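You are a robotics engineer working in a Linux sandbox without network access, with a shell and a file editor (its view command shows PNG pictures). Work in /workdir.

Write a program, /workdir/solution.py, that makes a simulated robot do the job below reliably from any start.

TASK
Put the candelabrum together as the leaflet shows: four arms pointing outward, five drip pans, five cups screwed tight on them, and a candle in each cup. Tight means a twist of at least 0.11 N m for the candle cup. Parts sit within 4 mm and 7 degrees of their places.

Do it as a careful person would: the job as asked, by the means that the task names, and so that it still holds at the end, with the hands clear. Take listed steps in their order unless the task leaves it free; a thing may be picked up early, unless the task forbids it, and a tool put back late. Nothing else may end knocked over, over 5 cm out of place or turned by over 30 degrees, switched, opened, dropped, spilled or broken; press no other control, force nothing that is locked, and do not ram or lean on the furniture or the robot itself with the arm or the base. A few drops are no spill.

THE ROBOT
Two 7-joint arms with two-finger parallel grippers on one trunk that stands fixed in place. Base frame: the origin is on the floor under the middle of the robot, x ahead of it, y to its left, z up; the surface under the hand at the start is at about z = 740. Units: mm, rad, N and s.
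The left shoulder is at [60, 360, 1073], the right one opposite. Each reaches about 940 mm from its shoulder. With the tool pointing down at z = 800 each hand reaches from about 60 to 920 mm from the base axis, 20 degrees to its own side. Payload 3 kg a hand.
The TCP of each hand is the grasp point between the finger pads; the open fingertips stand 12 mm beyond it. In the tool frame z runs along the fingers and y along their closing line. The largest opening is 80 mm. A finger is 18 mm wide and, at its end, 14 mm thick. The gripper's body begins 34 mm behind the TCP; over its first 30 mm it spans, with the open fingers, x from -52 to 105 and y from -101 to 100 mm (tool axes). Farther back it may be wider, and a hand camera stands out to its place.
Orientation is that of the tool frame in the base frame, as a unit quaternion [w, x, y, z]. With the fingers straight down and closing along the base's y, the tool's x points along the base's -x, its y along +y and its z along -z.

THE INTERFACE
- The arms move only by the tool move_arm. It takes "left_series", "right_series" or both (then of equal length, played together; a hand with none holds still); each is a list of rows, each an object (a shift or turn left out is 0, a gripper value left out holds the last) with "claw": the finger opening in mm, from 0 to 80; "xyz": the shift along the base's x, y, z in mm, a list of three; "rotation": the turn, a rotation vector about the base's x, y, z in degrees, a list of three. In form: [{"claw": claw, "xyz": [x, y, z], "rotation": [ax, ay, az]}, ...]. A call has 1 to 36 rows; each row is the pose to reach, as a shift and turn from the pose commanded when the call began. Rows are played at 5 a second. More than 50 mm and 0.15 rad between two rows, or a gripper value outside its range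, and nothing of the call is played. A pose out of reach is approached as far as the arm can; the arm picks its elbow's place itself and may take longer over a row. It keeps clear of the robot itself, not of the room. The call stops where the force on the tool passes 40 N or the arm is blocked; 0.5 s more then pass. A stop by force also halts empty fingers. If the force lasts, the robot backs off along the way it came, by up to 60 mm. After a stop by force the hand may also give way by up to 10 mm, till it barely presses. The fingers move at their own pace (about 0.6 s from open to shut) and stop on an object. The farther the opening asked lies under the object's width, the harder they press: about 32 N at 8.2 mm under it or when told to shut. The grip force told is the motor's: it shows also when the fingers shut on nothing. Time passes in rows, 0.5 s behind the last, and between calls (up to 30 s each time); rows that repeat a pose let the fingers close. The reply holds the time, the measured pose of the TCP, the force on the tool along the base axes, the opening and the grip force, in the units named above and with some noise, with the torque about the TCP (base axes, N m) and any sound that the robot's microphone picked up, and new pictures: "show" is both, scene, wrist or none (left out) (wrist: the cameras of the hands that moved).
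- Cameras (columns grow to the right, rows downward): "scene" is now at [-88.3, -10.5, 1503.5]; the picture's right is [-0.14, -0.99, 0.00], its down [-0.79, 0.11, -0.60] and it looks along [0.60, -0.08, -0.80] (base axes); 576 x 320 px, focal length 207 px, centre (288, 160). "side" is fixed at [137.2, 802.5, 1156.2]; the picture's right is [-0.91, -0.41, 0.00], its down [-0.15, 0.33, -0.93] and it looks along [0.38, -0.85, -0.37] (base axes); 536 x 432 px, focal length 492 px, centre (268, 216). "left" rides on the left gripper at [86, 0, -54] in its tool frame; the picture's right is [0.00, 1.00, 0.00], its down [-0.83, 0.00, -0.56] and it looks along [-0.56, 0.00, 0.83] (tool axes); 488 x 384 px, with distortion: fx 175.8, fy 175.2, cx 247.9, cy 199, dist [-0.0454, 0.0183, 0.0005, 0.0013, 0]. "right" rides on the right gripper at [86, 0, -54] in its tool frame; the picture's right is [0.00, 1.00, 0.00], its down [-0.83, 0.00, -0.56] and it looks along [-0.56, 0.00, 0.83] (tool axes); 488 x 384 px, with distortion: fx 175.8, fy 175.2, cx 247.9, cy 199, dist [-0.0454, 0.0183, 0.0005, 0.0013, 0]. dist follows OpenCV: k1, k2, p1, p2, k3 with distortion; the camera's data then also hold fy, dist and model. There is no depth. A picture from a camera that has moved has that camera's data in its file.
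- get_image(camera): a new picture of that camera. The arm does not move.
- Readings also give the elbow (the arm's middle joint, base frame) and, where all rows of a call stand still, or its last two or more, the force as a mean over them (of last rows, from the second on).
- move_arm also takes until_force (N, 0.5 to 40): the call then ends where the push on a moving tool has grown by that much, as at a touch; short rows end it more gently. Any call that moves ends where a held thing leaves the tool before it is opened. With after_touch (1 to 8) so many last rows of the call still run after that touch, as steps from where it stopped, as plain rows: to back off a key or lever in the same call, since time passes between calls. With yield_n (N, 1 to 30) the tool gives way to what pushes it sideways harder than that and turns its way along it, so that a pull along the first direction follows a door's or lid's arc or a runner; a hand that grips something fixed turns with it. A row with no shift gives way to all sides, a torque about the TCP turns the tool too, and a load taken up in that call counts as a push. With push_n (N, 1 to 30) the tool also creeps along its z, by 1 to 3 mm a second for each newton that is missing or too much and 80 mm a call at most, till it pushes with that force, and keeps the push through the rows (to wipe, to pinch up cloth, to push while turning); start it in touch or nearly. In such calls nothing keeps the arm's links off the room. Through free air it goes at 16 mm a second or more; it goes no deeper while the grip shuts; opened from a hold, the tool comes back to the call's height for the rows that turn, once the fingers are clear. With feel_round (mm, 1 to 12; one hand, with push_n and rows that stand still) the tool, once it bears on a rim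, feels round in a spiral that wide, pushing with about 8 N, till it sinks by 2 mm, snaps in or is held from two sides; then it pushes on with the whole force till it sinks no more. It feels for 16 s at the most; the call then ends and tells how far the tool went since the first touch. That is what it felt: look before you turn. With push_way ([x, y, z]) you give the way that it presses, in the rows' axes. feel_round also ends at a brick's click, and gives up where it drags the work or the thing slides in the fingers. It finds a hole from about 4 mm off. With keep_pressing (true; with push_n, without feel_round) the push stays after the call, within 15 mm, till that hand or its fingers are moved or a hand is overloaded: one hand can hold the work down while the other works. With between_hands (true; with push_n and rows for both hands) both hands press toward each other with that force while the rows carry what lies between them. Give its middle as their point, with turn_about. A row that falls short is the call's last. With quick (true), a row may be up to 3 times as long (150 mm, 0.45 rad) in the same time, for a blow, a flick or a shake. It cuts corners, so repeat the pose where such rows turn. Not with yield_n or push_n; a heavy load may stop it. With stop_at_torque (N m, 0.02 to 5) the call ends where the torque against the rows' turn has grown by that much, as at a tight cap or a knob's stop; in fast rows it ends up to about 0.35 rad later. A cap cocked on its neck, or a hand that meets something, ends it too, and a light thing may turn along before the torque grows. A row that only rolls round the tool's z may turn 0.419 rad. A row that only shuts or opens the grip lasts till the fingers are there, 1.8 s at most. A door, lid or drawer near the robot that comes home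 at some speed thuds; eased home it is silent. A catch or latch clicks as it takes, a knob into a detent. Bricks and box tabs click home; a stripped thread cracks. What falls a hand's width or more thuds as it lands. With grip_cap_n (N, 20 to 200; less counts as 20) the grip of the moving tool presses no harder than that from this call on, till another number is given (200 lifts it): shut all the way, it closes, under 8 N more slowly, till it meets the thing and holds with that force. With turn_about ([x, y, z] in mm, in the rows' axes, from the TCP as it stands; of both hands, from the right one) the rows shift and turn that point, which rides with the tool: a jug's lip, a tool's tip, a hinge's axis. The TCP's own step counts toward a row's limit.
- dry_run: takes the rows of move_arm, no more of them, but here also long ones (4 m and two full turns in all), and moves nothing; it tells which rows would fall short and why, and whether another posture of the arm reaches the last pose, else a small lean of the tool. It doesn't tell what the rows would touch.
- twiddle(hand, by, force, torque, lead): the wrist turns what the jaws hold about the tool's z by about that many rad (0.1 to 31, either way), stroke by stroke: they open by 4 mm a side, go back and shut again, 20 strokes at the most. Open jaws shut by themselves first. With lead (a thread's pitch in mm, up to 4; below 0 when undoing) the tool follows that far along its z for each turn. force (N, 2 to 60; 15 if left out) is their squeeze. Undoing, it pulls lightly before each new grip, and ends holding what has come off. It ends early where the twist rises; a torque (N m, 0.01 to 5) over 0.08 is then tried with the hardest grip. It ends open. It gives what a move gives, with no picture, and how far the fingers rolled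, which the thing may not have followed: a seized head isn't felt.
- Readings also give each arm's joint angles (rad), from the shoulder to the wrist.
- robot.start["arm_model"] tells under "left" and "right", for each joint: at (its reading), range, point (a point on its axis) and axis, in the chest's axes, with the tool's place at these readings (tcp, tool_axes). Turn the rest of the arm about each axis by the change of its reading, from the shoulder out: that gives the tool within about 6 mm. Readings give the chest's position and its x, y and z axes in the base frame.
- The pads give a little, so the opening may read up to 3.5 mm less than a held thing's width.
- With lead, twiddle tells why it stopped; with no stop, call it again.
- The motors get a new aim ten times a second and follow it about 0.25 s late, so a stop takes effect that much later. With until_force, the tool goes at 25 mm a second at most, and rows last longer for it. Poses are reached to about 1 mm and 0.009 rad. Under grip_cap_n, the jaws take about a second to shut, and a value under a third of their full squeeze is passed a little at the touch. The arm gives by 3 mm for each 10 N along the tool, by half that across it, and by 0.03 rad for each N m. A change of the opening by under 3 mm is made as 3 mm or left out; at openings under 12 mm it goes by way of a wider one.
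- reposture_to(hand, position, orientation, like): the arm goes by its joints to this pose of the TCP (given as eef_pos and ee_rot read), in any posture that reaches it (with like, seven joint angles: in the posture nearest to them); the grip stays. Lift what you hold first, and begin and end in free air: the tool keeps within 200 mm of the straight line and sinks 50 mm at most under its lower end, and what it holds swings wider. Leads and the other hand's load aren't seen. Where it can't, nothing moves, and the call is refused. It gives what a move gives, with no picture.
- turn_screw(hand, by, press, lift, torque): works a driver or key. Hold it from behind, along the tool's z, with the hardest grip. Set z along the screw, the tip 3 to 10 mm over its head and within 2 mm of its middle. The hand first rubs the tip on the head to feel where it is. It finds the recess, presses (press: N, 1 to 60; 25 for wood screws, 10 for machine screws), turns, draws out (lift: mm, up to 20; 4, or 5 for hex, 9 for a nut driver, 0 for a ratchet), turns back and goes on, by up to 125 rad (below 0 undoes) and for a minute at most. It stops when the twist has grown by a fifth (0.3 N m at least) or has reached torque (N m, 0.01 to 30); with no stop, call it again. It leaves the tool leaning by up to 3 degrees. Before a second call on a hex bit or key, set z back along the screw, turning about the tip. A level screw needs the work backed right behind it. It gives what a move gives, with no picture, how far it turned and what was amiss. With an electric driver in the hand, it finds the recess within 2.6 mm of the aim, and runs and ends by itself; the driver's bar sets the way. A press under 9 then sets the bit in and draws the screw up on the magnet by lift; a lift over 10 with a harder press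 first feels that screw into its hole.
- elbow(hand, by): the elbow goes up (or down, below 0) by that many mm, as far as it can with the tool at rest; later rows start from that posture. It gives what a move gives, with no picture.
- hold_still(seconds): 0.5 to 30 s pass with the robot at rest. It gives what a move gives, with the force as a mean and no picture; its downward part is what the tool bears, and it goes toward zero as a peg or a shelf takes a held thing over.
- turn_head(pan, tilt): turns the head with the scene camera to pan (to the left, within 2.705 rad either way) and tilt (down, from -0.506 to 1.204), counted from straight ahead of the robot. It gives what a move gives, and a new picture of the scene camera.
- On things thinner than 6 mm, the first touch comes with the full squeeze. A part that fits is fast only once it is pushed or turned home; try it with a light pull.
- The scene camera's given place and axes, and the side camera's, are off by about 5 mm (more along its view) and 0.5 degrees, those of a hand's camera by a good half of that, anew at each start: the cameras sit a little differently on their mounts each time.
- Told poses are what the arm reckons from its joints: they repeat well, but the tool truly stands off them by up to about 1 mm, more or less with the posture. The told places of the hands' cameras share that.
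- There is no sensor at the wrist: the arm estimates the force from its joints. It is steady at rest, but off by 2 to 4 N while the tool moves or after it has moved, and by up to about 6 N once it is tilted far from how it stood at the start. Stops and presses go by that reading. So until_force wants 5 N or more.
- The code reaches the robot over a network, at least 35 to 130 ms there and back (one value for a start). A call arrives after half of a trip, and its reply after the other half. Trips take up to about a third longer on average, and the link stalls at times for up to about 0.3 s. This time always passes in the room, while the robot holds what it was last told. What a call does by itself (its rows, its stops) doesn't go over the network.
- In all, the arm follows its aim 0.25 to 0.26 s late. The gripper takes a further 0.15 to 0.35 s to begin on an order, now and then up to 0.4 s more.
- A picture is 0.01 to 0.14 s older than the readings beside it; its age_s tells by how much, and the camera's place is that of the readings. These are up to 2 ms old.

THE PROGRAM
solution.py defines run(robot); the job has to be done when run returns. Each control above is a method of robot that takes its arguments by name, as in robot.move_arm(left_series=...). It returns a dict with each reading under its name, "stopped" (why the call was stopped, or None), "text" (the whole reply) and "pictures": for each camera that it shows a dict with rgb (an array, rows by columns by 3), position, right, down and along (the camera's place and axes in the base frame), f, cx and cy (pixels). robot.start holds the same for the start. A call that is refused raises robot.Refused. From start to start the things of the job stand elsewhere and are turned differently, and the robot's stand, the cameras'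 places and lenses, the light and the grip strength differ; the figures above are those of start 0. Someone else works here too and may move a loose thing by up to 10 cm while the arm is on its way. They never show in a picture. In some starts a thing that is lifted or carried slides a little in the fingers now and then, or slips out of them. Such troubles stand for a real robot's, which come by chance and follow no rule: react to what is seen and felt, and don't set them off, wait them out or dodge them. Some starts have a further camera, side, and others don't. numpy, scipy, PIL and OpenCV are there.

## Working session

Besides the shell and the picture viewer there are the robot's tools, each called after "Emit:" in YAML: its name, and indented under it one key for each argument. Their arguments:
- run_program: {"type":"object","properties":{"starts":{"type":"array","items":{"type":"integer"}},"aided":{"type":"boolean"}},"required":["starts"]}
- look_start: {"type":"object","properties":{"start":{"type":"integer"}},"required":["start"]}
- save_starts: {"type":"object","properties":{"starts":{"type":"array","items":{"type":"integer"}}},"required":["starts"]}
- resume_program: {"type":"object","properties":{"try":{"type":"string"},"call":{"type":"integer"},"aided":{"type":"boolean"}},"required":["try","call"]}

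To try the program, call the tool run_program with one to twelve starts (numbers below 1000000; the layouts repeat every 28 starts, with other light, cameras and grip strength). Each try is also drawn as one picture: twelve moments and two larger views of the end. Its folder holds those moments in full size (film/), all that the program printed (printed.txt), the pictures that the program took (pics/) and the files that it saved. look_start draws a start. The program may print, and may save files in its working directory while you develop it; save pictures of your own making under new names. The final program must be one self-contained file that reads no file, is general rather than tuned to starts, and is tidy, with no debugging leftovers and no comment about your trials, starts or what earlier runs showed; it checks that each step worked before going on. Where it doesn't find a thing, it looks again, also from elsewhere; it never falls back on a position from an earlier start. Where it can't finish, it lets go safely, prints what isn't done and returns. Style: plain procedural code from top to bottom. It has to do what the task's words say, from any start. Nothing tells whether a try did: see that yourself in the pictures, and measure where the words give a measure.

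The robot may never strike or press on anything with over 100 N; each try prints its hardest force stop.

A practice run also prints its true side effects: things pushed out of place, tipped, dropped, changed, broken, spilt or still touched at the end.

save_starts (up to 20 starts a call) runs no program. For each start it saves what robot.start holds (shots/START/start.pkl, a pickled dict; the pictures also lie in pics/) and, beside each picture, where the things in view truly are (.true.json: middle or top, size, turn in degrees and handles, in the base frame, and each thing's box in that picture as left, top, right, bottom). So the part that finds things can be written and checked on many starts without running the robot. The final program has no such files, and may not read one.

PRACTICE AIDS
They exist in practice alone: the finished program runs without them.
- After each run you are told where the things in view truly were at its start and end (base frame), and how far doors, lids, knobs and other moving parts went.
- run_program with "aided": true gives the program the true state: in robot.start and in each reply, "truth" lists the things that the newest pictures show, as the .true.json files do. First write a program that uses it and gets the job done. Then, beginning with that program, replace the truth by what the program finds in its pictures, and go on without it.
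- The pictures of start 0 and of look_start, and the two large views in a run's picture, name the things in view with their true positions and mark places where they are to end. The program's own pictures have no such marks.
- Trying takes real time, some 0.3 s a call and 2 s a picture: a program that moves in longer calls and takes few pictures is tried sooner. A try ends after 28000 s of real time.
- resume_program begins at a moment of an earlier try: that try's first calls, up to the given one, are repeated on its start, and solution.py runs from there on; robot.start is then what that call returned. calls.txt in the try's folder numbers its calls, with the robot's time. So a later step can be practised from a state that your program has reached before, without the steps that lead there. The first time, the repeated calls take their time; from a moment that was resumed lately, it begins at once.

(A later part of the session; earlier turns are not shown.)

```bash
cd /workdir && cat src/e_move.py src/f_plan.py
```

```text
# ---------------------------------------------------------------- moving the arms

def down(yaw, tilt=0.0):
    """The tool's turn with the fingers down, leaning by tilt towards yaw, the way that its camera looks."""
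    return turn(z=yaw) @ turn(y=180 - tilt)


def raised(pose, height):
    return shift(z=height) @ pose


def arm_points(job, hand, pose):
    """The shoulder, the wrist and the root of the hand at this pose of the tool."""
    shoulder, root = job["shoulder"][hand], apply(pose, (0, 0, -207))
    outward = root - shoulder
    return shoulder, root - 88 * unit(outward - outward @ pose[:3, 2] * pose[:3, 2]), root


def azimuth(job, hand, pose):
    return heading(pose[:3, 3] - job["shoulder"][hand])


def roll(job, hand, pose):
    """About how far the wrist is rolled from the middle of its range; at its ends, the joint's reading tells which."""
    side = np.clip(SIDE[hand] * (45 + np.degrees(job["now"][hand + "_joint angles"][6])), -30, 30)
    return side + wrap(heading(pose[:3, 1]) - 90 - azimuth(job, hand, pose) + 45 * SIDE[hand] - side)


def steps(job, hand, poses, stride):
    """Poses close enough for rows, along these ones; the wrist rolls the way round that it can."""
    way = []
    for start, end in zip(poses, poses[1:]):
        spin = roll(job, hand, end) - roll(job, hand, start) + azimuth(job, hand, end) - azimuth(job, hand, start)
        lean = turn_between(start, turn(z=-spin) @ end)
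        offset = end[:3, 3] - start[:3, 3]
        count = int(max(length(offset) / stride, (abs(spin) + length(lean)) / stride * 5.5)) + 1
        for share in np.arange(1, count + 1) / count:
            way.append(turn(z=share * spin) @ turn(*share * lean) @ start)
            way[-1][:3, 3] = start[:3, 3] + share * offset
    return way


def rows(start, poses):
    return [{"xyz": (pose - start)[:3, 3].tolist(), "rotation": turn_between(start, pose).tolist()} for pose in poses]


def tool_pose(job, hand):
    w, x, y, z = job["now"][hand + "_ee_rot"]
    pose = shift(*job["now"][hand + "_eef_pos"])
    pose[:3, :3] = Rotation.from_quat([x, y, z, w]).as_matrix()
    return pose


def finger_gap(job, hand):
    return job["now"][hand + "_finger_gap"]


def note_reply(job, hand, reply, aim=None):
    """Keeps the readings, and the pose that the arm now aims at: the next rows count from that."""
    job["now"] = reply
    pose = tool_pose(job, hand)
    if aim is not None and not reply["stopped"]:
        offset, twist = (pose - aim)[:3, 3], turn_between(aim, pose)
        if length(offset) > 1.5 or length(twist) > 1: log('   off aim', hand, offset, twist, ps(aim))  #D
        if length(offset) < 4:
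            pose = turn(*0.2 * twist) @ aim
            pose[:3, 3] = aim[:3, 3] + 0.2 * offset
    job["aim"][hand] = pose


def carries(job, hand):
    return job["load"] is not None and job["load"]["hand"] == hand


def move(job, hand, poses, claw=None, stride=45, hold=0, show="none", **options):
    """Takes the tool through these poses. Returns why it was stopped, or None."""
    way = steps(job, hand, [job["aim"][hand], *poses], min(stride, 30) if carries(job, hand) else stride)
    way += way[-1:] * hold
    while way:
        start = job["aim"][hand]
        count = next((i for i, pose in enumerate(way[:36]) if length(turn_between(start, pose)) > 165), 36)
        part, way = way[:count], way[count:]
        series = [row if claw is None else {**row, "claw": float(claw)} for row in rows(start, part)]
        reply = job["robot"].move_arm(**{hand + "_series": series}, show="none" if way else show, **options)
        note_reply(job, hand, reply, part[-1])
        if carries(job, hand) and finger_gap(job, hand) < 4:
            job["last seen"].append((job["aim"][hand] if reply["stopped"] else start)[:3, 3])
            job["load"] = None
            raise RuntimeError("the part isn't in the fingers")
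        if reply["stopped"]:
            return reply["stopped"]
        short = length((job["aim"][hand] - part[-1])[:3, 3]) + length(turn_between(job["aim"][hand], part[-1]))
        if short > 8 and "push_n" not in options:
            return f"the {hand} hand fell short of its aim"
    return None


def go(job, hand, poses, **options):
    """A move that nothing should stop."""
    stopped = move(job, hand, poses, **options)
    if stopped:
        raise RuntimeError(stopped)


def look(job, hand, poses, **options):
    """Goes through these poses and returns the hand camera's view from the last."""
    go(job, hand, poses, hold=1, show="wrist", **options)
    return make_view(job["now"]["pictures"][hand], tool_pose(job, hand), finger_gap(job, hand), job["cameras"][hand])


# ---------------------------------------------------------------- choosing grips and ways

# The gripper's body, the box on its one side and the camera on its other, by two corners each.
HAND_BOXES = [((-22, -102, -50), (22, 102, -34)), ((-33, -104, -145), (33, 104, -46)),
              ((-52, -30, -84), (0, 30, -36)), ((-44, -65, -100), (0, 65, -38)),
              ((72, -16, -90), (105, 16, -43)), ((30, -16, -100), (116, 16, -58))]
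PINCH = {"arm": (2, 0, 33.5), "pan": (0, 0, 7), "cup": (0, 0, 22), "candle": (0, 0, 68)}
WIDTH = {"arm": 14, "pan": 49, "cup": 29, "candle": 20}
BEST_TILT = {"arm": 12, "pan": -12, "cup": 0, "candle": 0}
SPARE = 12      # how much wider than a part the fingers open
HOVER = 50      # the height over a grip from which the hand looks before and after it
REACH = 716     # from the shoulder to the wrist
PARKED = [-0.39, -0.55, 0.0, 2.64, 0.0, 1.06, -0.39]    # joint angles, with the elbow up


def obstacles(job, but=None):
    return np.vstack([cloud(thing) for thing in job["things"] if thing is not but])


def hand_boxes(gap):
    return np.array([((-x, side * gap / 2, back), (x, side * (gap / 2 + thick), front))
                     for side in (1, -1) for x, thick, back, front in ((9, 15, -6, 12), (11, 27, -36, -6))] + HAND_BOXES)


def box_heights(pose, boxes):
    """How high each box is over the table."""
    return apply(pose, boxes.mean(1))[:, 2] - abs(boxes[:, 1] - boxes[:, 0]) @ abs(pose[2, :3]) / 2 - TABLE


def clearances(points, pose, boxes):
    """How far, up to 30 mm, each of these boxes on the tool is from the points."""
    points = apply(inverse(pose), points)
    points = points[((points > boxes.min((0, 1)) - 30) & (points < boxes.max((0, 1)) + 30)).all(1)]
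    beyond = abs(points[:, None] - boxes.mean(1)) - abs(boxes[:, 1] - boxes[:, 0]) / 2
    return length(np.maximum(beyond, 0)).min(0, initial=30)


def arm_clearance(job, hand, points, pose):
    """The same for the wrist and the forearm, taken as a chain of balls."""
    shoulder, wrist, root = arm_points(job, hand, pose)
    balls = np.array([apply(pose, (0, 0, -150)), root, *[wrist + d * unit(shoulder - wrist) for d in (0, 70, 140, 210)]])
    points = points[points[:, 2] > balls[:, 2].min() - 100]
    return min(length(points[:, None] - balls).min(initial=100), balls[:, 2].min() - TABLE) - 70


def effort(job, hand, pose, gap, points):
    """How awkward it is for a hand to come down to this pose; infinite if it can't."""
    shoulder, wrist, root = arm_points(job, hand, pose)
    stretch, rolled, boxes = length(wrist - shoulder), abs(roll(job, hand, pose)), hand_boxes(gap)
    heights = box_heights(pose, boxes)
    if not 230 < stretch < REACH or rolled > 145 or root[0] < 220 or heights[:4].min() < 1 or heights[4:].min() < 3:
        return np.inf
    room = arm_clearance(job, hand, points, pose)
    points = points[length(points - pose[:3, 3]) < 240]
    for height in (0, 20, 45, 80):
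        room = np.minimum(room, clearances(points, raised(pose, height), boxes))
        if room[:4].min() < 2 or room[4:].min() < 3.5:
            return np.inf
    across = max(0, -100 - SIDE[hand] * root[1])
    return (max(0, stretch - 640, 320 - stretch) / 20 + (rolled / 130) ** 4 + (max(0, 320 - root[0]) + across) / 80
            + 5 / room[:4].min() + 10 / room[4:].min() + 10 / max(clearances(job["wood"], pose, boxes).min(), 1.5))


def grips(thing, tilts, leans):
    """Ways to take a thing, as (awkwardness, width, tool poses that all hold it alike)."""
    kind, pose = thing["kind"], thing["pose"]
    if kind == "arm":
        along = heading(pose[:, 0])
        ways = [(3, 22, np.subtract(ARM_SEAT, 2 * UP), [along + side]) for side in (90, -90)]
        if slant(pose) < 20:
            ways += [(0, WIDTH[kind], PINCH[kind], [along + side]) for side in (0, 180)]
    elif 25 < slant(pose) < 155:
        ways = [(0, WIDTH[kind], PINCH[kind], [heading(pose[:, 2]) + side]) for side in (0, 180)]
    else:
        ways = [(0, WIDTH[kind], PINCH[kind], range(0, 360, 15))]
    for (cost, width, pinch, yaws), tilt, lean in product(ways, tilts, leans):
        poses = [shift(*apply(pose, pinch)) @ turn(z=yaw) @ turn(x=lean) @ down(0, tilt) for yaw in yaws]
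        back = max(4, (box_heights(poses[0], hand_boxes(width + SPARE))[:4].min() - 2) / poses[0][2, 2])
        poses = [tool @ shift(z=-back) for tool in poses]
        if back < 11 and clearances(cloud(thing), poses[0], hand_boxes(width + SPARE)).min() > 1.5:
            yield cost + abs(tilt - BEST_TILT[kind]) / 15 + abs(lean) / 2, width, poses


def seat_goals(job, thing, held, width):
    """Tool poses that put a part, held like this, into the open places: (awkwardness, pose, place).

    A cup's thread takes either the arms' studs or the middle one; it is tried on an arm first."""
    kind, places = thing["kind"], open_places(job, thing["kind"])
    if kind == "cup" and CENTRE in places[1:]:
        places = [CENTRE] if thing.get("for middle") else places[:-1]
    strays = [other["pose"][:3, 3] for other in loose(job) if other is not thing]
    places = [place for place in places if all(length(seat(job, kind, place)[:3, 3] - at) > 25 for at in strays)]
    return [(0, seat(job, kind, place) @ turn(z=spin) @ inverse(held), place)
            for place in places if width == WIDTH[kind] for spin in ([0] if kind == "arm" else range(0, 360, 20))]


def upside_down(held):
    return held[2, 2] > 0.8


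def table_goals(job, thing, held, width):
    """The same for free spots of the table. A part that rights itself may be let go a little askew;
    one that is upside down is only lifted, for the other hand to take it."""
    if upside_down(held):
        return [(0, raised(thing["pose"] @ inverse(held), HOVER), None)]
    askew = {"arm": 5, "pan": 20, "cup": 20, "candle": 0}[thing["kind"]] if slant(held) < 155 else 0
    goals = []
    for lack in range(-askew, askew + 1, 5):
        tool = inverse(held) @ turn(y=lack)
        points = apply(tool @ held, SHAPES[thing["kind"]]["cloud"])
        tool = shift(*-points.mean(0)[:2], -points[:, 2].min()) @ tool
        if box_heights(raised(tool, TABLE), hand_boxes(width)).min() > 1:
            goals += [(abs(lack) / 4, shift(*spot) @ turn(z=spin) @ tool, None)
                      for spot in job["spots"] for spin in range(0, 360, 30)]
    return goals


def free_spots(job, but):
    """A few spots of the table with room round them, which both hands reach if that can be."""
    points = np.vstack([obstacles(job, but), job["wood"], job["off table"], *map(cloud, finished(job, ORDER))])
    spots = table_grid((330, -450), (760, 450), 15)
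    room = cKDTree(points[:, :2]).query(spots[:, :2])[0]
    farther = np.max([length((spots - job["shoulder"][hand])[:, :2]) for hand in HANDS], axis=0)
    worth = np.minimum(room, 85) - np.maximum(farther - 700, 0) / 5
    chosen = []
    for _ in range(3):
        chosen.append(spots[worth.argmax()])
        worth[length(spots - chosen[-1]) < 60] -= 12
    return chosen


def reaches(job, hand, poses):
    """Whether the arm gets to the last of these poses, by the robot's own reckoning."""
    park(job, HANDS[hand == "left"])
    series = rows(job["aim"][hand], steps(job, hand, [job["aim"][hand], *poses], 300))
    try:
        reply = job["robot"].dry_run(**{hand + "_series": series})
    except job["robot"].Refused:
        return False
    if hand + " hand would fall short" in reply: log('   dry', len(series), pt(poses[-1]), reply['text'])  #D
    return str(len(series)) not in re.findall(r"\d+", str(reply.get(hand + " hand would fall short")).split("(")[0])


def best_goal(job, hand, thing, held, width, goals, points):
    return min(((cost + effort(job, hand, pose, width + SPARE, points) + job["whim"] * job["random"].random(), pose, place)
                for cost, pose, place in goals(job, thing, held, width)), key=lambda goal: goal[0], default=(np.inf,) * 3)


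def make_plan(job, thing, goals):
    """The hand, grip and goal with which a thing is best moved, or None."""
    points = obstacles(job, thing)
    for tilts, leans in (((-24, -12, 0, 12, 18), [0]), (range(-60, 41, 5), [0]), ((-12, 0, 12), (-12, -6, 6, 12))):
        plans = []
        for (cost, width, poses), hand in product(grips(thing, tilts, leans), HANDS):
            efforts = [effort(job, hand, pose, width + SPARE, points) + job["whim"] * job["random"].random()
                       for pose in poses]
            if min(efforts) < np.inf:
                grip = poses[np.argmin(efforts)]
                later, goal, place = best_goal(job, hand, thing, inverse(grip) @ thing["pose"], width, goals, points)
                plans.append({"cost": cost + min(efforts) + later, "hand": hand, "thing": thing, "grip": grip,
                              "width": width, "goal": goal, "place": place})
        for plan in sorted(plans, key=lambda plan: plan["cost"])[:5]:
            way = [raised(plan["grip"], 100), plan["grip"]]
            if plan["cost"] < np.inf and reaches(job, plan["hand"], way):
                if reaches(job, plan["hand"], way + [raised(plan["goal"], 60), plan["goal"]]):
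                    return plan
    return None


def within_reach(job, hand, pose):
    """The pose, drawn towards the shoulder as far as that is needed."""
    for _ in range(3):
        shoulder, wrist, _ = arm_points(job, hand, pose)
        pose = shift(*max(0, length(wrist - shoulder) - REACH) * unit((shoulder - wrist)[:2])) @ pose
    return pose


def route(job, hand, end):
    """A way to this pose that keeps the hand, and what it holds, well over everything."""
    boxes, points = hand_boxes(finger_gap(job, hand)), obstacles(job)
    if carries(job, hand):
        load = apply(job["load"]["held"], SHAPES[job["load"]["thing"]["kind"]]["cloud"])
        boxes = np.vstack([boxes, [[load.min(0), load.max(0)]]])
    for height in np.arange(TABLE + 70, TABLE + 380, 15):
        ends = [raised(pose, max(0, height - pose[2, 3])) for pose in (job["aim"][hand], end)]
        way = [within_reach(job, hand, pose) for pose in ends[:1] + steps(job, hand, ends, 20)]
        if all(box_heights(pose, boxes).min() > 58 and clearances(points, pose, boxes).min() > 15
               and arm_clearance(job, hand, points, pose) > 5 for pose in way):
            break
    return way[:-1:2] + [way[-1], end]


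def elbow_astray(job, hand):
    return abs(job["now"][hand + "_joint angles"][2]) > 0.6


def park(job, hand):
    """Takes a hand out of the way, and its elbow too."""
    pose = shift(400, 500 * SIDE[hand], TABLE + 320) @ down(0)
    if length((job["aim"][hand] - pose)[:3, 3]) > 20:
        go(job, hand, route(job, hand, pose) if job["things"] else [pose])
    if elbow_astray(job, hand):
        with suppress(job["robot"].Refused):
            note_reply(job, hand, job["robot"].reposture_to(hand=hand, position=pose[:3, 3].tolist(),
                                                            orientation=[0, 0, 1, 0], like=PARKED))
        log('   repostured', hand, job['now'][hand + '_joint angles'], pt(job['aim'][hand]))  #D


def look_from(job, hand, pose, **options):
    """Gets the other arm out of the way, travels to this pose and returns the view from there."""
    park(job, HANDS[hand == "left"])
    return look(job, hand, route(job, hand, within_reach(job, hand, pose)), **options)
```

```bash
cd /workdir && cat src/g_see.py
```

```text
# ---------------------------------------------------------------- keeping track of the things

ORDER = ("arm", "pan", "cup", "candle")
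COUNT = {"arm": 4, "pan": 5, "cup": 5, "candle": 5}
BEARER = {"arm": "foot", "pan": "arm", "cup": "pan", "candle": "cup"}
CENTRE = 4      # places 0 to 3 are those on the arms


def loose(job, kinds=ORDER):
    return [thing for thing in job["things"] if thing["kind"] in kinds and "place" not in thing]


def mounted(job, kind, place):
    return next((thing for thing in job["things"] if (thing["kind"], thing.get("place")) == (kind, place)), None)


def among(thing, things):
    return any(other is thing for other in things)


def forget(job, thing):
    job["things"] = [other for other in job["things"] if other is not thing]


def neighbours(job, thing):
    return [other for other in job["things"] if other is not thing and length(middle(other) - middle(thing)) < 170]


def open_places(job, kind):
    """The places that this kind may go to next. The middle candle comes last, as it would be in the hand's way."""
    places = [place for place in range(COUNT[kind]) if not mounted(job, kind, place)]
    return [place for place in places if (kind, place) != ("candle", CENTRE)] or places


def bearer(job, kind, place):
    return mounted(job, BEARER[kind], place) or job["foot"]


def seat_offset(kind, place):
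    """Where a part sits on the one that bears it."""
    return {"arm": turn(z=90 * place) @ shift(SOCKET_OUT, 0, BLOCK_TOP - PEG_LENGTH) @ turn(y=DROOP),
            "pan": shift(*(FOOT_SEAT if place == CENTRE else ARM_SEAT)),
            "cup": shift(z=PAN_FLOOR), "candle": shift(z=CUP_FLOOR)}[kind]


def seat(job, kind, place):
    pose = bearer(job, kind, place)["pose"] @ seat_offset(kind, place)
    return shift(*pose[:3, 3]) @ turn(z=heading(pose[:, 0]))


def finished(job, kinds):
    """The parts of the first kinds, where the leaflet has them."""
    parts = []
    for place in range(5):
        pose = job["foot"]["pose"]
        for kind in kinds[place == CENTRE:]:
            pose = pose @ seat_offset(kind, place)
            parts.append({"kind": kind, "pose": pose, "place": place})
    return parts


def true_place(job, kind, place):
    return next(part["pose"] for part in finished(job, ORDER) if (part["kind"], part["place"]) == (kind, place))


def missing(job):
    counts = {kind: COUNT[kind] - sum(thing["kind"] == kind for thing in job["things"]) for kind in ORDER}
    return {kind: count for kind, count in counts.items() if count > 0}


def colour_seen(view, thing, others):
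    """How much of a thing the view could show, and how much of that has the thing's colour."""
    points = apply(thing["pose"], SHAPES[thing["kind"]]["core"][::4])
    pixels = project(view, points)[0]
    seen = in_picture(view, pixels) & ~hidden(view, points, [view["fingers"], *map(body, others)])
    column, row = np.round(pixels[seen]).astype(int).T
    return seen.mean(), view[COLOURS[thing["kind"]]][row, column].sum() / max(seen.sum(), 1)


def refresh(job, views, things):
    """Measures these loose things anew where the views show them, and forgets those that are gone."""
    for thing in things:
        others = neighbours(job, thing)
        if max(colour_seen(view, thing, others)[0] for view in views) > 0.7:
            anew = settle(views, thing["kind"], thing["pose"], others)
            log('   refresh', th(anew), 'by', (anew['pose'] - thing['pose'])[:3, 3], '' if believable(anew) else 'GONE', te(anew['kind'], anew['pose']))  #D
            if believable(anew):
                thing.update(anew)
            else:
                forget(job, thing)
                job["last seen"].append(middle(thing))


def find_missing(job, views, **stretch):
    found = find(views, missing(job), job["things"], **stretch)
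    for thing in found: log('   found', th(thing))  #D
    job["things"] += found


def scan_table(job):
    """Views of the whole table from both hands; each scan takes them from other places."""
    views = []
    for hand, ys in (("left", (40, 330)), ("right", (-230, -520))):
        park(job, HANDS[hand == "left"])
        for x, y, tilt in ((520, ys[0], -30), (700, ys[0], -10), (700, ys[1], -10), (520, ys[1], -30)):
            dx, dy, yaw = job["random"].uniform(-50, 50, 3) * (job["scans"] > 0)
            pose = within_reach(job, hand, shift(x + dx, y + dy, TABLE + 300) @ down(yaw, tilt))
            views.append(look(job, hand, route(job, hand, pose) if job["things"] else [pose], claw=80))
    job["scans"] += 1
    return views


def views_round(job, hand, point, stands, back=0):
    """Views of a point from these (roll, tilt, height over the table) stands, made higher where things are near."""
    views, points = [], obstacles(job)
    for rolled, tilt, height in stands:
        pose = shift(point[0], point[1], TABLE + height)
        rolled = SIDE[hand] * (rolled - 45) + 4 * job["whim"] * job["random"].uniform(-1, 1)
        pose = pose @ down(azimuth(job, hand, pose) + rolled, tilt) @ shift(back)
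        while effort(job, hand, within_reach(job, hand, pose), 80, points) > 7 and pose[2, 3] < TABLE + 300:
            pose = raised(pose, 20)
        views.append(look_from(job, hand, pose, claw=80))
    return views


def calibrate(job, hand):
    """Learns how this hand's camera sits on its mount, from views all round the foot."""
    foot, job["cameras"][hand]["error"] = job["foot"], np.eye(4)
    views = views_round(job, hand, foot["pose"][:3, 3], [
        (125, -15, 175), (45, -10, 280), (40, 12, 180), (-45, -20, 175), (-125, -15, 175), (-120, -15, 280)])
    for _ in range(2):
        foot["pose"], met = fit(views, "foot", foot["pose"], [3, 3, 0, 0, 0, 3], mount=(2.5, 0.3))
    log('cal', hand, ps(foot['pose']), met, job['cameras'][hand]['error'][:3, 3], turn_between(np.eye(4), job['cameras'][hand]['error']))  #D
    if met < 0.45:
        raise RuntimeError("the foot isn't where it seemed to be")
    return views


def survey(job):
    """Finds the foot, the leaflet and the parts, and calibrates the cameras on the way."""
    views = scan_table(job)
    job["things"] = find(views, {"foot": 1}, [])
    if not job["things"]:
        raise RuntimeError("the foot wasn't found")
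    job["foot"] = job["things"][0]
    centre = job["foot"]["pose"][:2, 3]
    behind = {"low": centre + (100, -200), "high": centre + (420, 200)}
    job["things"] += find(views, {"leaflet": 1}, [job["foot"]], **behind)
    views += calibrate(job, "right")[1::4] + calibrate(job, "left")[1::4]
    job["things"] = [job["foot"]] + find(views, {"leaflet": 1}, [job["foot"]], **behind)
    job["wood"] = wood_points(views)
    log([th(t) for t in job['things']], len(job['wood']))  #D
    find_missing(job, views)
    job["off table"] = off_table_points(views, job["things"])
    job["surveyed"] = True


def search(job):
    """Looks for the missing parts: where one was last seen, else all over the table."""
    if job["last seen"]:
        point = np.maximum(job["last seen"].pop(), (350, -700, 0))
        hand = HANDS[int(point[1] < 0)]
        views = views_round(job, hand, point, [(rolled, -15, 200) for rolled in (110, 0, -110)])
        stretch = {"low": point[:2] - 220, "high": point[:2] + 220}
    else:
        views, stretch = scan_table(job), {}
    find_missing(job, views, fallen=True, **stretch)
    if not missing(job):
        job["last seen"].clear()


def shift_mounted(job, thing, pose):
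    """Gives the foot, or a part on it, a new pose; what is joined to it moves along."""
    change = pose @ inverse(thing["pose"])
    for part in job["things"]:
        joined = "place" in part and (thing is job["foot"] or part["place"] == thing["place"] and part["kind"] != "arm")
        if joined or part is thing:
            part["pose"] = change @ part["pose"]


def measure_mounted(job, views, thing):
    """Measures the foot or a part on it anew.
    Returns how far it stands over its place, which is infinite if the views don't show it there."""
    kind, others = thing["kind"], neighbours(job, thing)
    if job["load"]:
        others.append({"kind": job["load"]["thing"]["kind"], "pose": views[-1]["tool"] @ job["load"]["held"]})
    sideways, spin = {"foot": (2, 1), "arm": (1.5, 2.5)}.get(kind, (3, 0))
    slack = kind == "cup" and thing["place"] not in job["tight"]
    usual, rare = ([sideways, sideways, height, 0, 0, spin] for height in (2 if slack else 0.3, 4))
    pose, met = wary_fit(views, kind, thing["pose"], usual, rare, others, shift(*thing["pose"][:3, 3]))
    shown, coloured = np.transpose([colour_seen(view, {"kind": kind, "pose": pose}, others) for view in views])
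    log('   mounted', kind, thing.get('place'), ps(pose), 'met %.2f shown %.2f col %.2f' % (met, shown.max(), shown @ coloured / max(shown.sum(), 1e-9)), 'by', (pose - thing['pose'])[:3, 3], te(kind, pose))  #D
    if met < 0.33 or shown @ coloured <= 0.55 * shown.sum():
        return np.inf
    proud = pose[2, 3] - thing["pose"][2, 3]
    shift_mounted(job, thing, raised(pose, -proud))
    return proud


def check_mounted(job, views, part):
    """Forgets a part that isn't at its place; one that stands too high there counts as loose again."""
    proud = measure_mounted(job, views, part)
    covered = any(mounted(job, kind, part["place"]) for kind in ORDER[ORDER.index(part["kind"]) + 1:])
    if proud == np.inf:
        forget(job, part)
    elif proud > 3 + THREAD * (part["kind"] == "cup") and not covered:
        log('   PROUD', part['kind'], part['place'], proud)  #D
        del part["place"]
        part["pose"] = raised(part["pose"], proud)


def review(job):
    """Looks at the candelabrum from all round and sets right what is known of it."""
    foot, lacking = job["foot"], missing(job)
    centre = foot["pose"][:3, 3]
    views = views_round(job, HANDS[int(centre[1] < 0)], centre, [(rolled, 0, 200) for rolled in (120, 0, -120)], 60)
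    if measure_mounted(job, views, foot) > 4:
        found = find(views, {"foot": 1}, [], centre[:2] - 160, centre[:2] + 160)
        if not found:
            raise RuntimeError("the foot wasn't found again")
        quarters = round((heading(foot["pose"][:, 0]) - heading(found[0]["pose"][:, 0])) / 90)
        shift_mounted(job, foot, found[0]["pose"] @ turn(z=90 * quarters))
    for kind in ORDER:
        for part in filter(None, [mounted(job, kind, place) for place in range(COUNT[kind])]):
            check_mounted(job, views, part)
        for place in range(COUNT[kind]):
            borne = bearer(job, kind, place)["kind"] == BEARER[kind] or (kind, place) == ("pan", CENTRE)
            if borne and kind in missing(job) and not mounted(job, kind, place):
                pose = bearer(job, kind, place)["pose"] @ seat_offset(kind, place)
                job["things"].append({"kind": kind, "pose": pose, "place": place})
                check_mounted(job, views, job["things"][-1])
    if sum(missing(job).values()) > sum(lacking.values()):
        log('   LOST', missing(job))  #D
        job["last seen"].append(centre)
```

```bash
cd /workdir && cat src/h_job.py
```

```text
# ---------------------------------------------------------------- handling the parts

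# How far a part goes down into its place before it rests there, or before its thread begins.
DEPTH = {"arm": PEG_LENGTH, "pan": STUD_HEIGHT, "cup": STUD_HEIGHT - PAN_FLOOR - THREAD,
         "candle": CUP_HEIGHT - CUP_FLOOR}
TOUCH = 7       # N
TIGHT = 0.2     # N m


def measure_load(job, view):
    """Finds out how the part sits in the fingers now: it may have slid or turned between them."""
    load, tool = job["load"], view["tool"]
    kind, pose = load["thing"]["kind"], tool @ load["held"]
    if abs(finger_gap(job, load["hand"]) - load["width"]) > 4.5:
        raise RuntimeError(f"the {kind} isn't rightly in the fingers")
    others, rare = neighbours(job, {"kind": kind, "pose": pose}), [2, 0.7, 4, 1.2, 6, 0.8]
    best, met = wary_fit([view], kind, pose, [0.3, 0.7, 0.3, 1.2, 0.4, 0.8], rare, others, tool)
    for swing in (-24, -12, 12, 24) if met < 0.55 else ():
        swung = fit([view], kind, tool @ turn(y=swing) @ load["held"], rare, list(map(body, others)), tool)
        best, met = swung if swung[1] > met + 0.08 else (best, met)
    log('   held', kind, 'gap', finger_gap(job, load['hand']), 'met %.2f' % met, 'by', (inverse(tool) @ best - load['held'])[:3, 3], turn_between(load['held'], inverse(tool) @ best), te(kind, best))  #D
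    load["held"] = inverse(tool) @ best


def pick_up(job, plan):
    """Looks at the part from two places close by, takes it and lifts it."""
    hand, thing, opening = plan["hand"], plan["thing"], plan["width"] + SPARE
    before, hover = thing["pose"], raised(plan["grip"], HOVER)
    aside = min((raised(hover @ shift(y=side), height) for side in (70, -70) for height in (25, 60, 140)),
                key=lambda pose: effort(job, hand, pose, opening, obstacles(job)) + pose[2, 3] / 30)
    views = [look_from(job, hand, pose, claw=opening) for pose in (aside, hover)]
    refresh(job, views, [thing] + [other for other in neighbours(job, thing) if among(other, loose(job))])
    grip = turn(z=turn_between(before, thing["pose"])[2]) @ plan["grip"]
    grip[:3, 3] = (thing["pose"] @ inverse(before) @ plan["grip"])[:3, 3]
    grip = raised(grip, max(0, 1.5 - box_heights(grip, hand_boxes(opening)).min()))
    if not among(thing, job["things"]) or length((grip - plan["grip"])[:3, 3]) > 12:
        raise RuntimeError(f"the {thing['kind']} isn't where it was")
    if clearances(obstacles(job, thing), grip, hand_boxes(opening)).min() < 1.5:
        raise RuntimeError(f"there is no room for this grip on the {thing['kind']}")
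    go(job, hand, [raised(grip, 32)], stride=15)
    if move(job, hand, [grip], stride=5, until_force=TOUCH + 2) and job["aim"][hand][2, 3] > grip[2, 3] + 3:
        raise RuntimeError(f"the hand met something on its way down to the {thing['kind']}")
    go(job, hand, [job["aim"][hand]], claw=0, hold=2)
    forget(job, thing)
    held = inverse(tool_pose(job, hand)) @ thing["pose"]
    held[1, 3] = (inverse(grip) @ thing["pose"])[1, 3]
    job["load"] = {**plan, "held": held}
    go(job, hand, [raised(grip, 24)], stride=8)
    measure_load(job, look(job, hand, [within_reach(job, hand, raised(grip, 62))], stride=20))


def touch_down(job, hand, goal, past=9, force=TOUCH):
    """Sinks till the held part touches, or till it is so far past the goal. Returns how far it is over the goal."""
    here = job["aim"][hand]
    stopped = move(job, hand, [raised(here, goal[2, 3] - here[2, 3] - past)], stride=2, until_force=force)
    log('   lowered', (tool_pose(job, hand) - goal)[:3, 3], job['now'][hand + '_wrist_force'], bool(stopped))  #D
    return tool_pose(job, hand)[2, 3] - goal[2, 3]


def lower(job, hand, goal, depth, past=9):
    """Brings the held part just over its goal, makes up for what the arm is off there, and touches down."""
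    go(job, hand, [raised(goal, depth + 14), raised(goal, depth + 6)], stride=15)
    note_reply(job, hand, job["now"])
    go(job, hand, [raised(goal, depth + 3)], stride=2)
    return touch_down(job, hand, goal, past)


def let_go(job):
    """Opens the fingers and lifts the hand. Returns the part and a view of it."""
    load, hand, thing = job["load"], job["load"]["hand"], job["load"]["thing"]
    thing["pose"] = tool_pose(job, hand) @ load["held"]
    job["things"].append(thing)
    job["load"] = None
    go(job, hand, [job["aim"][hand]], claw=load["width"] + SPARE, hold=2)
    go(job, hand, [raised(job["aim"][hand], 25)], stride=10)
    return thing, look(job, hand, [within_reach(job, hand, raised(job["aim"][hand], HOVER - 25))])


def hand_over(job):
    """Turns the held part over: the other hand takes it from the far side, with both hands level."""
    load, giver = job["load"], job["load"]["hand"]
    taker, opening, foot_y = HANDS[giver == "left"], load["width"] + SPARE, job["foot"]["pose"][1, 3]
    meeting = shift(500, foot_y - np.copysign(220, foot_y), TABLE + 320)
    level = {hand: meeting @ down(-90 * SIDE[hand], 90) @ turn(z=45) for hand in HANDS}
    apart = {hand: shift(y=170 * SIDE[hand]) @ meeting @ down(-45 * SIDE[hand]) for hand in HANDS}
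    axis = load["held"][:3, 2] * np.sign(load["held"][2, 2])
    offer = level[giver] @ turn(*np.degrees(np.arcsin(np.cross(axis, UP))))
    park(job, taker)
    go(job, giver, route(job, giver, apart[giver]) + [offer @ shift(z=-100), offer])
    grip = shift(*apply(offer @ load["held"], PINCH[load["thing"]["kind"]]) - meeting[:3, 3]) @ level[taker] @ shift(z=-4)
    try:
        go(job, taker, [apart[taker], grip @ shift(z=-140), grip @ shift(z=-45)], claw=opening)
        go(job, taker, [grip], stride=5, until_force=2 * TOUCH)
        go(job, taker, [grip], claw=0, hold=2)
        log('   handover', finger_gap(job, taker), job['now'][taker + '_wrist_force'], job['now']['left_joint angles'], job['now']['right_joint angles'])  #D
        if abs(finger_gap(job, taker) - load["width"]) > 4.5:
            go(job, taker, [grip], claw=opening, hold=2)
            raise RuntimeError("the other hand didn't get hold of the part")
        load.update(hand=taker, held=inverse(grip) @ offer @ load["held"])
        go(job, giver, [offer], claw=opening, hold=2)
    finally:
        for hand in (giver, taker):
            move(job, hand, [level[hand] @ shift(z=-140), apart[hand]])
    park(job, giver)


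def set_down(job):
    """Puts the held part on a free spot of the table, the right way up if that can be."""
    if upside_down(job["load"]["held"]):
        hand_over(job)
    load, hand = job["load"], job["load"]["hand"]
    job["spots"] = free_spots(job, None)
    cost, goal, _ = best_goal(job, hand, load["thing"], load["held"], load["width"], table_goals, obstacles(job))
    if cost == np.inf:
        goal = shift(*job["spots"][0]) @ down(0)
        lowest = apply(goal @ load["held"], SHAPES[load["thing"]["kind"]]["cloud"])[:, 2].min()
        goal = raised(goal, max(TABLE - lowest, 12))
    log('  set down', pt(goal), cost)  #D
    go(job, hand, route(job, hand, raised(goal, 40)))
    if lower(job, hand, goal, 15, past=30) < -28:
        raise RuntimeError("the table wasn't felt")
    thing, view = let_go(job)
    refresh(job, [view], [thing])


def aim_at_place(job):
    """Looks at the held part and at its place from just over it, and works out the goal anew."""
    load, hand, place = job["load"], job["load"]["hand"], job["load"]["place"]
    kind, goal = load["thing"]["kind"], load["goal"]
    ahead = 0 if kind == "arm" else 25 * np.cross(goal[:3, 1], UP)
    view = look_from(job, hand, shift(*ahead + (DEPTH[kind] + 28) * UP) @ goal)
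    measure_load(job, view)
    if abs(measure_mounted(job, [view], bearer(job, kind, place))) > 5:
        raise RuntimeError(f"the place for the {kind} isn't where it was")
    target = seat(job, kind, place)
    spin = 0 if kind == "arm" else heading(goal[:, 1]) - heading((target @ inverse(load["held"]))[:, 1])
    load["goal"] = target @ turn(z=spin) @ inverse(load["held"])
    log('   goal', pt(load['goal']), 'target', ps(target))  #D
    if clearances(obstacles(job), load["goal"], hand_boxes(load["width"] + SPARE)).min() < 0.5:
        raise RuntimeError(f"the {kind} sits too far askew in the fingers")


def insert(job):
    """Lowers the held part into its place. Where it stays on the rim, it is tried a little to each side,
    and then the hand feels round for the hole. Returns how far over its goal it came to rest."""
    load, hand, kind = job["load"], job["load"]["hand"], job["load"]["thing"]["kind"]
    # A cup that doesn't meet its thread mustn't be pressed into the pan, where it would jam.
    past = THREAD - 0.3 if kind == "cup" else 9
    for _ in range(3):
        aim_at_place(job)
        goal = raised(load["goal"], THREAD * (kind == "cup"))
        left = lower(job, hand, goal, DEPTH[kind], past)
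        for n in range(10):
            if left > DEPTH[kind] / 2:
                beside = shift(*apply(turn(z=137.5 * n), (0.5 * np.sqrt(n + 2), 0, left + 2))) @ goal
                go(job, hand, [raised(job["aim"][hand], 2.5), beside])
                left = touch_down(job, hand, goal, past)
        if left > DEPTH[kind] / 2:
            move(job, hand, [job["aim"][hand]], hold=2, push_n=TOUCH - 2, feel_round=4, push_way=[0, 0, -1])
            note_reply(job, hand, job["now"])
            log('   FELT', (tool_pose(job, hand) - goal)[:3, 3], job['now'][hand + '_wrist_force'])  #D
        if left > 2.5:
            go(job, hand, [raised(job["aim"][hand], 3)])
            note_reply(job, hand, job["now"])
            left = touch_down(job, hand, goal, past, TOUCH + 3)
        if -7 < left < 3.5:
            return left
        go(job, hand, [raised(job["aim"][hand], DEPTH[kind] + 10 - left)], stride=8)
    raise RuntimeError(f"the {kind} won't go into its place")


def find_thread(job):
    """Sets the held cup on a stud. One that sinks past the start of the thread doesn't take that stud,
    and is tried on the other kind; if it sinks there too, it goes back and screwing will tell."""
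    load, hand, cup = job["load"], job["load"]["hand"], job["load"]["thing"]
    undecided = "for middle" not in cup and CENTRE in open_places(job, "cup")[1:]
    left = insert(job)
    for for_middle in (True, False):
        if undecided and left < -0.6 * THREAD:
            log('   OTHER STUD', left)  #D
            cup["for middle"] = for_middle
            go(job, hand, [raised(job["aim"][hand], 25)], stride=4)
            cost, goal, place = best_goal(job, hand, cup, load["held"], load["width"], seat_goals, obstacles(job))
            if cost == np.inf:
                raise RuntimeError("the cup's stud can't be reached with this grip")
            load.update(goal=goal, place=place)
            left = insert(job)


def put_in(job):
    """Puts the held part into its place, lets go and sees that it sits there."""
    load, hand, thing = job["load"], job["load"]["hand"], job["load"]["thing"]
    kind = thing["kind"]
    (find_thread if kind == "cup" else insert)(job)
    place = load["place"]
    if kind == "cup":
        job["tight"].discard(place)
    if kind == "candle" and place != CENTRE:
        # An arm has play in its socket; the candle serves to set it straight.
        true = true_place(job, kind, place)
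        astray = true[:3, 1] @ (true - seat(job, kind, place))[:3, 3]
        move(job, hand, [shift(*astray * true[:3, 1]) @ job["aim"][hand]], stride=2, until_force=TOUCH)
    thing, view = let_go(job)
    thing.update(place=place, pose=bearer(job, kind, place)["pose"] @ seat_offset(kind, place))
    if measure_mounted(job, [view], thing) > 3 + THREAD * (kind == "cup"):
        raise RuntimeError(f"the {kind} doesn't sit in its place")


def screw(job, hand, point, by, torque):
    """Turns what lies between the fingers at this point. Returns whether its twist rose to the torque."""
    here = job["aim"][hand]
    move(job, hand, [shift(*point - here[:3, 3]) @ here], stride=5, until_force=TOUCH + 2)
    if job["aim"][hand][2, 3] > point[2] + 3:
        raise RuntimeError("the hand met something on its way down to the cup")
    note_reply(job, hand, job["robot"].twiddle(hand=hand, by=by, force=20, torque=torque, lead=1.0))
    log('   twiddle', hand, by, torque, job['now'].get('fingers rolled'), job['now'].get('strokes'), tool_pose(job, hand)[:3, 3] - point, slant(tool_pose(job, hand)).round(1), finger_gap(job, hand))  #D
    return "rose to the torque" in str(job["now"]["stopped"])


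def tighten(job, cup):
    """Screws a cup down till it twice stands the twist. One that only spins counts as loose again."""
    points, opening, grip_height = obstacles(job, cup), WIDTH["cup"] + SPARE + 4, CUP_HEIGHT - 3
    over = shift(*cup["pose"][:3, 3] + grip_height * UP)
    stands = {hand: over @ down(azimuth(job, hand, over) - 45 * SIDE[hand]) for hand in HANDS}
    hand = min(HANDS, key=lambda hand: effort(job, hand, stands[hand], opening, points)
               + length((job["aim"][hand] - over)[:3, 3]) / 500 + job["whim"] * job["random"].random())
    if min(clearances(points, over @ down(yaw), hand_boxes(opening)).min() for yaw in range(0, 360, 10)) < 1:
        raise RuntimeError("there is no room to turn the cup")
    if measure_mounted(job, [look_from(job, hand, raised(stands[hand], HOVER), claw=opening)], cup) > THREAD + 3.5:
        raise RuntimeError("the cup isn't on its stud")
    point = cup["pose"][:3, 3] + grip_height * UP
    go(job, hand, [shift(*point - over[:3, 3] + 24 * UP) @ stands[hand]], stride=15)
    stood = 0
    for by, torque in ((17, TIGHT), (6, TIGHT), (3, TIGHT), (3, 0.75 * TIGHT), (3, 0.75 * TIGHT)):
        if stood < 2:
            stood += screw(job, hand, point + THREAD * (by > 6) * UP, by, torque)
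    go(job, hand, [raised(job["aim"][hand], 25)], claw=opening, stride=10)
    proud = measure_mounted(job, [look_from(job, hand, raised(stands[hand], HOVER))], cup)
    if not stood:
        cup["for middle"] = cup.pop("place") != CENTRE
    if stood < 2 or proud > THREAD - 0.5:
        raise RuntimeError("the cup didn't get tight")
    job["tight"].add(cup["place"])


# ---------------------------------------------------------------- the job

def hemmed_in(job, thing):
    """Whether the parts that are mounted before this one would keep the hands from it."""
    points = np.vstack([obstacles(job, thing), *map(cloud, finished(job, ORDER[:ORDER.index(thing["kind"]) + 1]))])
    return not any(effort(job, hand, pose, width + SPARE, points) < 4
                   for _, width, poses in grips(thing, (-24, -12, 0, 12), [0]) for pose in poses for hand in HANDS)


def move_part(job, kind):
    """Mounts a part of this kind, or first moves one to where it can be taken better."""
    centre = job["foot"]["pose"][:3, 3]
    near = [thing for thing in loose(job) if length(middle(thing) - centre) < 200 and hemmed_in(job, thing)]
    parts = sorted(loose(job, [kind]), key=lambda thing: (not among(thing, near), -middle(thing)[1]))
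    choices = [(thing, table_goals) for thing in near if thing["kind"] != kind and kind == "arm"]
    choices += product(parts, (seat_goals, table_goals))
    for thing, goals in sorted(choices, key=lambda choice: choice[0].get("tries", 0) // 2):
        if goals is table_goals:
            job["spots"] = free_spots(job, thing)
        plan = make_plan(job, thing, goals)
        if plan:
            log('PLAN', th(thing), plan['hand'], pt(plan['grip']), '->', plan['place'], pt(plan['goal']), 'cost %.1f' % plan['cost'])  #D
            thing["tries"] = thing.get("tries", 0) + 1
            pick_up(job, plan)
            (set_down if plan["place"] is None else put_in)(job)
            return
        log('no plan', th(thing), goals.__name__)  #D
    raise RuntimeError(f"no hand gets at a {kind}")


def slack_cups(job):
    return [cup for place in range(5) if place not in job["tight"] and (cup := mounted(job, "cup", place))]


def stage(job):
    """The kind whose turn it is, or None when all are in their places and the cups are tight."""
    return next((kind for kind in ORDER if open_places(job, kind) or kind == "cup" and slack_cups(job)), None)


def next_step(job):
    """Does the next thing that is to be done. Returns False when there is none."""
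    for hand in HANDS:
        if elbow_astray(job, hand):
            park(job, hand)
    kind = stage(job)
    if not job["surveyed"]:
        survey(job)
    elif job["reviewed"] != kind:
        log('REVIEW', kind)  #D
        review(job)
        job["reviewed"] = stage(job)
    elif kind is None:
        return False
    elif kind == "cup" and slack_cups(job):
        log('TIGHTEN', slack_cups(job)[0]['place'])  #D
        tighten(job, slack_cups(job)[0])
    elif missing(job) and (job["last seen"] or job["scans"] < 2 or not loose(job, [kind])):
        log('SEARCH', missing(job), job['last seen'])  #D
        search(job)
        if not loose(job, [kind]):
            raise RuntimeError(f"no {kind} was found")
    else:
        move_part(job, kind)
    return True


def recover(job):
    """After a mishap: lifts the hands and puts down what is still held."""
    for hand in HANDS:
        if job["aim"][hand][2, 3] < TABLE + 260:
            move(job, hand, [within_reach(job, hand, raised(job["aim"][hand], 40))], stride=10)
    if job["load"]:
        set_down(job)


def work(job):
    """Goes on step by step while the job gets ahead. Returns the last mishap if it had to give up."""
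    mishap, upset, best, idle = "the job didn't get ahead", False, 0, 0
    while idle < 36:
        done = sum("place" in thing for thing in job["things"]) + len(job["tight"])
        best, idle = max(best, done), 0 if done > best else idle + 1
        job["whim"] = min(idle // 5, 4)
        try:
            if upset:
                recover(job)
            upset = False
            checkpoint(job)  #D
            if not next_step(job):
                return None
        except (RuntimeError, job["robot"].Refused) as trouble:
            log('TROUBLE', trouble)  #D
            mishap, upset, job["reviewed"] = str(trouble), True, "nothing"
    return mishap


def run(robot):
    chest = np.array(robot.start["chest position"])
    job = {"robot": robot, "aim": {}, "things": [], "wood": np.zeros((0, 3)), "load": None, "tight": set(),
           "shoulder": {hand: chest + robot.start["arm_model"][hand]["point"][0] for hand in HANDS},
           "cameras": {hand: {"error": np.eye(4)} for hand in HANDS}, "last seen": [], "scans": 0,
           "surveyed": False, "reviewed": ORDER[0], "random": np.random.default_rng(0), "whim": 0}
    job.update(DEV.get('resume', {}))  #D
    for hand in HANDS:
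        note_reply(job, hand, robot.start)
    mishap = work(job)
    try:
        if mishap:
            recover(job)
        for hand in HANDS:
            park(job, hand)
    except (RuntimeError, robot.Refused) as trouble:
        print(f"The hands couldn't be cleared: {trouble}.")
    if mishap:
        lacking = [f"{count} {kind}(s) not in place" for kind in ORDER
                   if (count := sum(not mounted(job, kind, place) for place in range(COUNT[kind])))]
        print(f"Not done: {', '.join([*lacking, f'{len(slack_cups(job))} mounted cup(s) not tight'])}; {mishap}.")
    else:
        print("The candelabrum is put together.")
```

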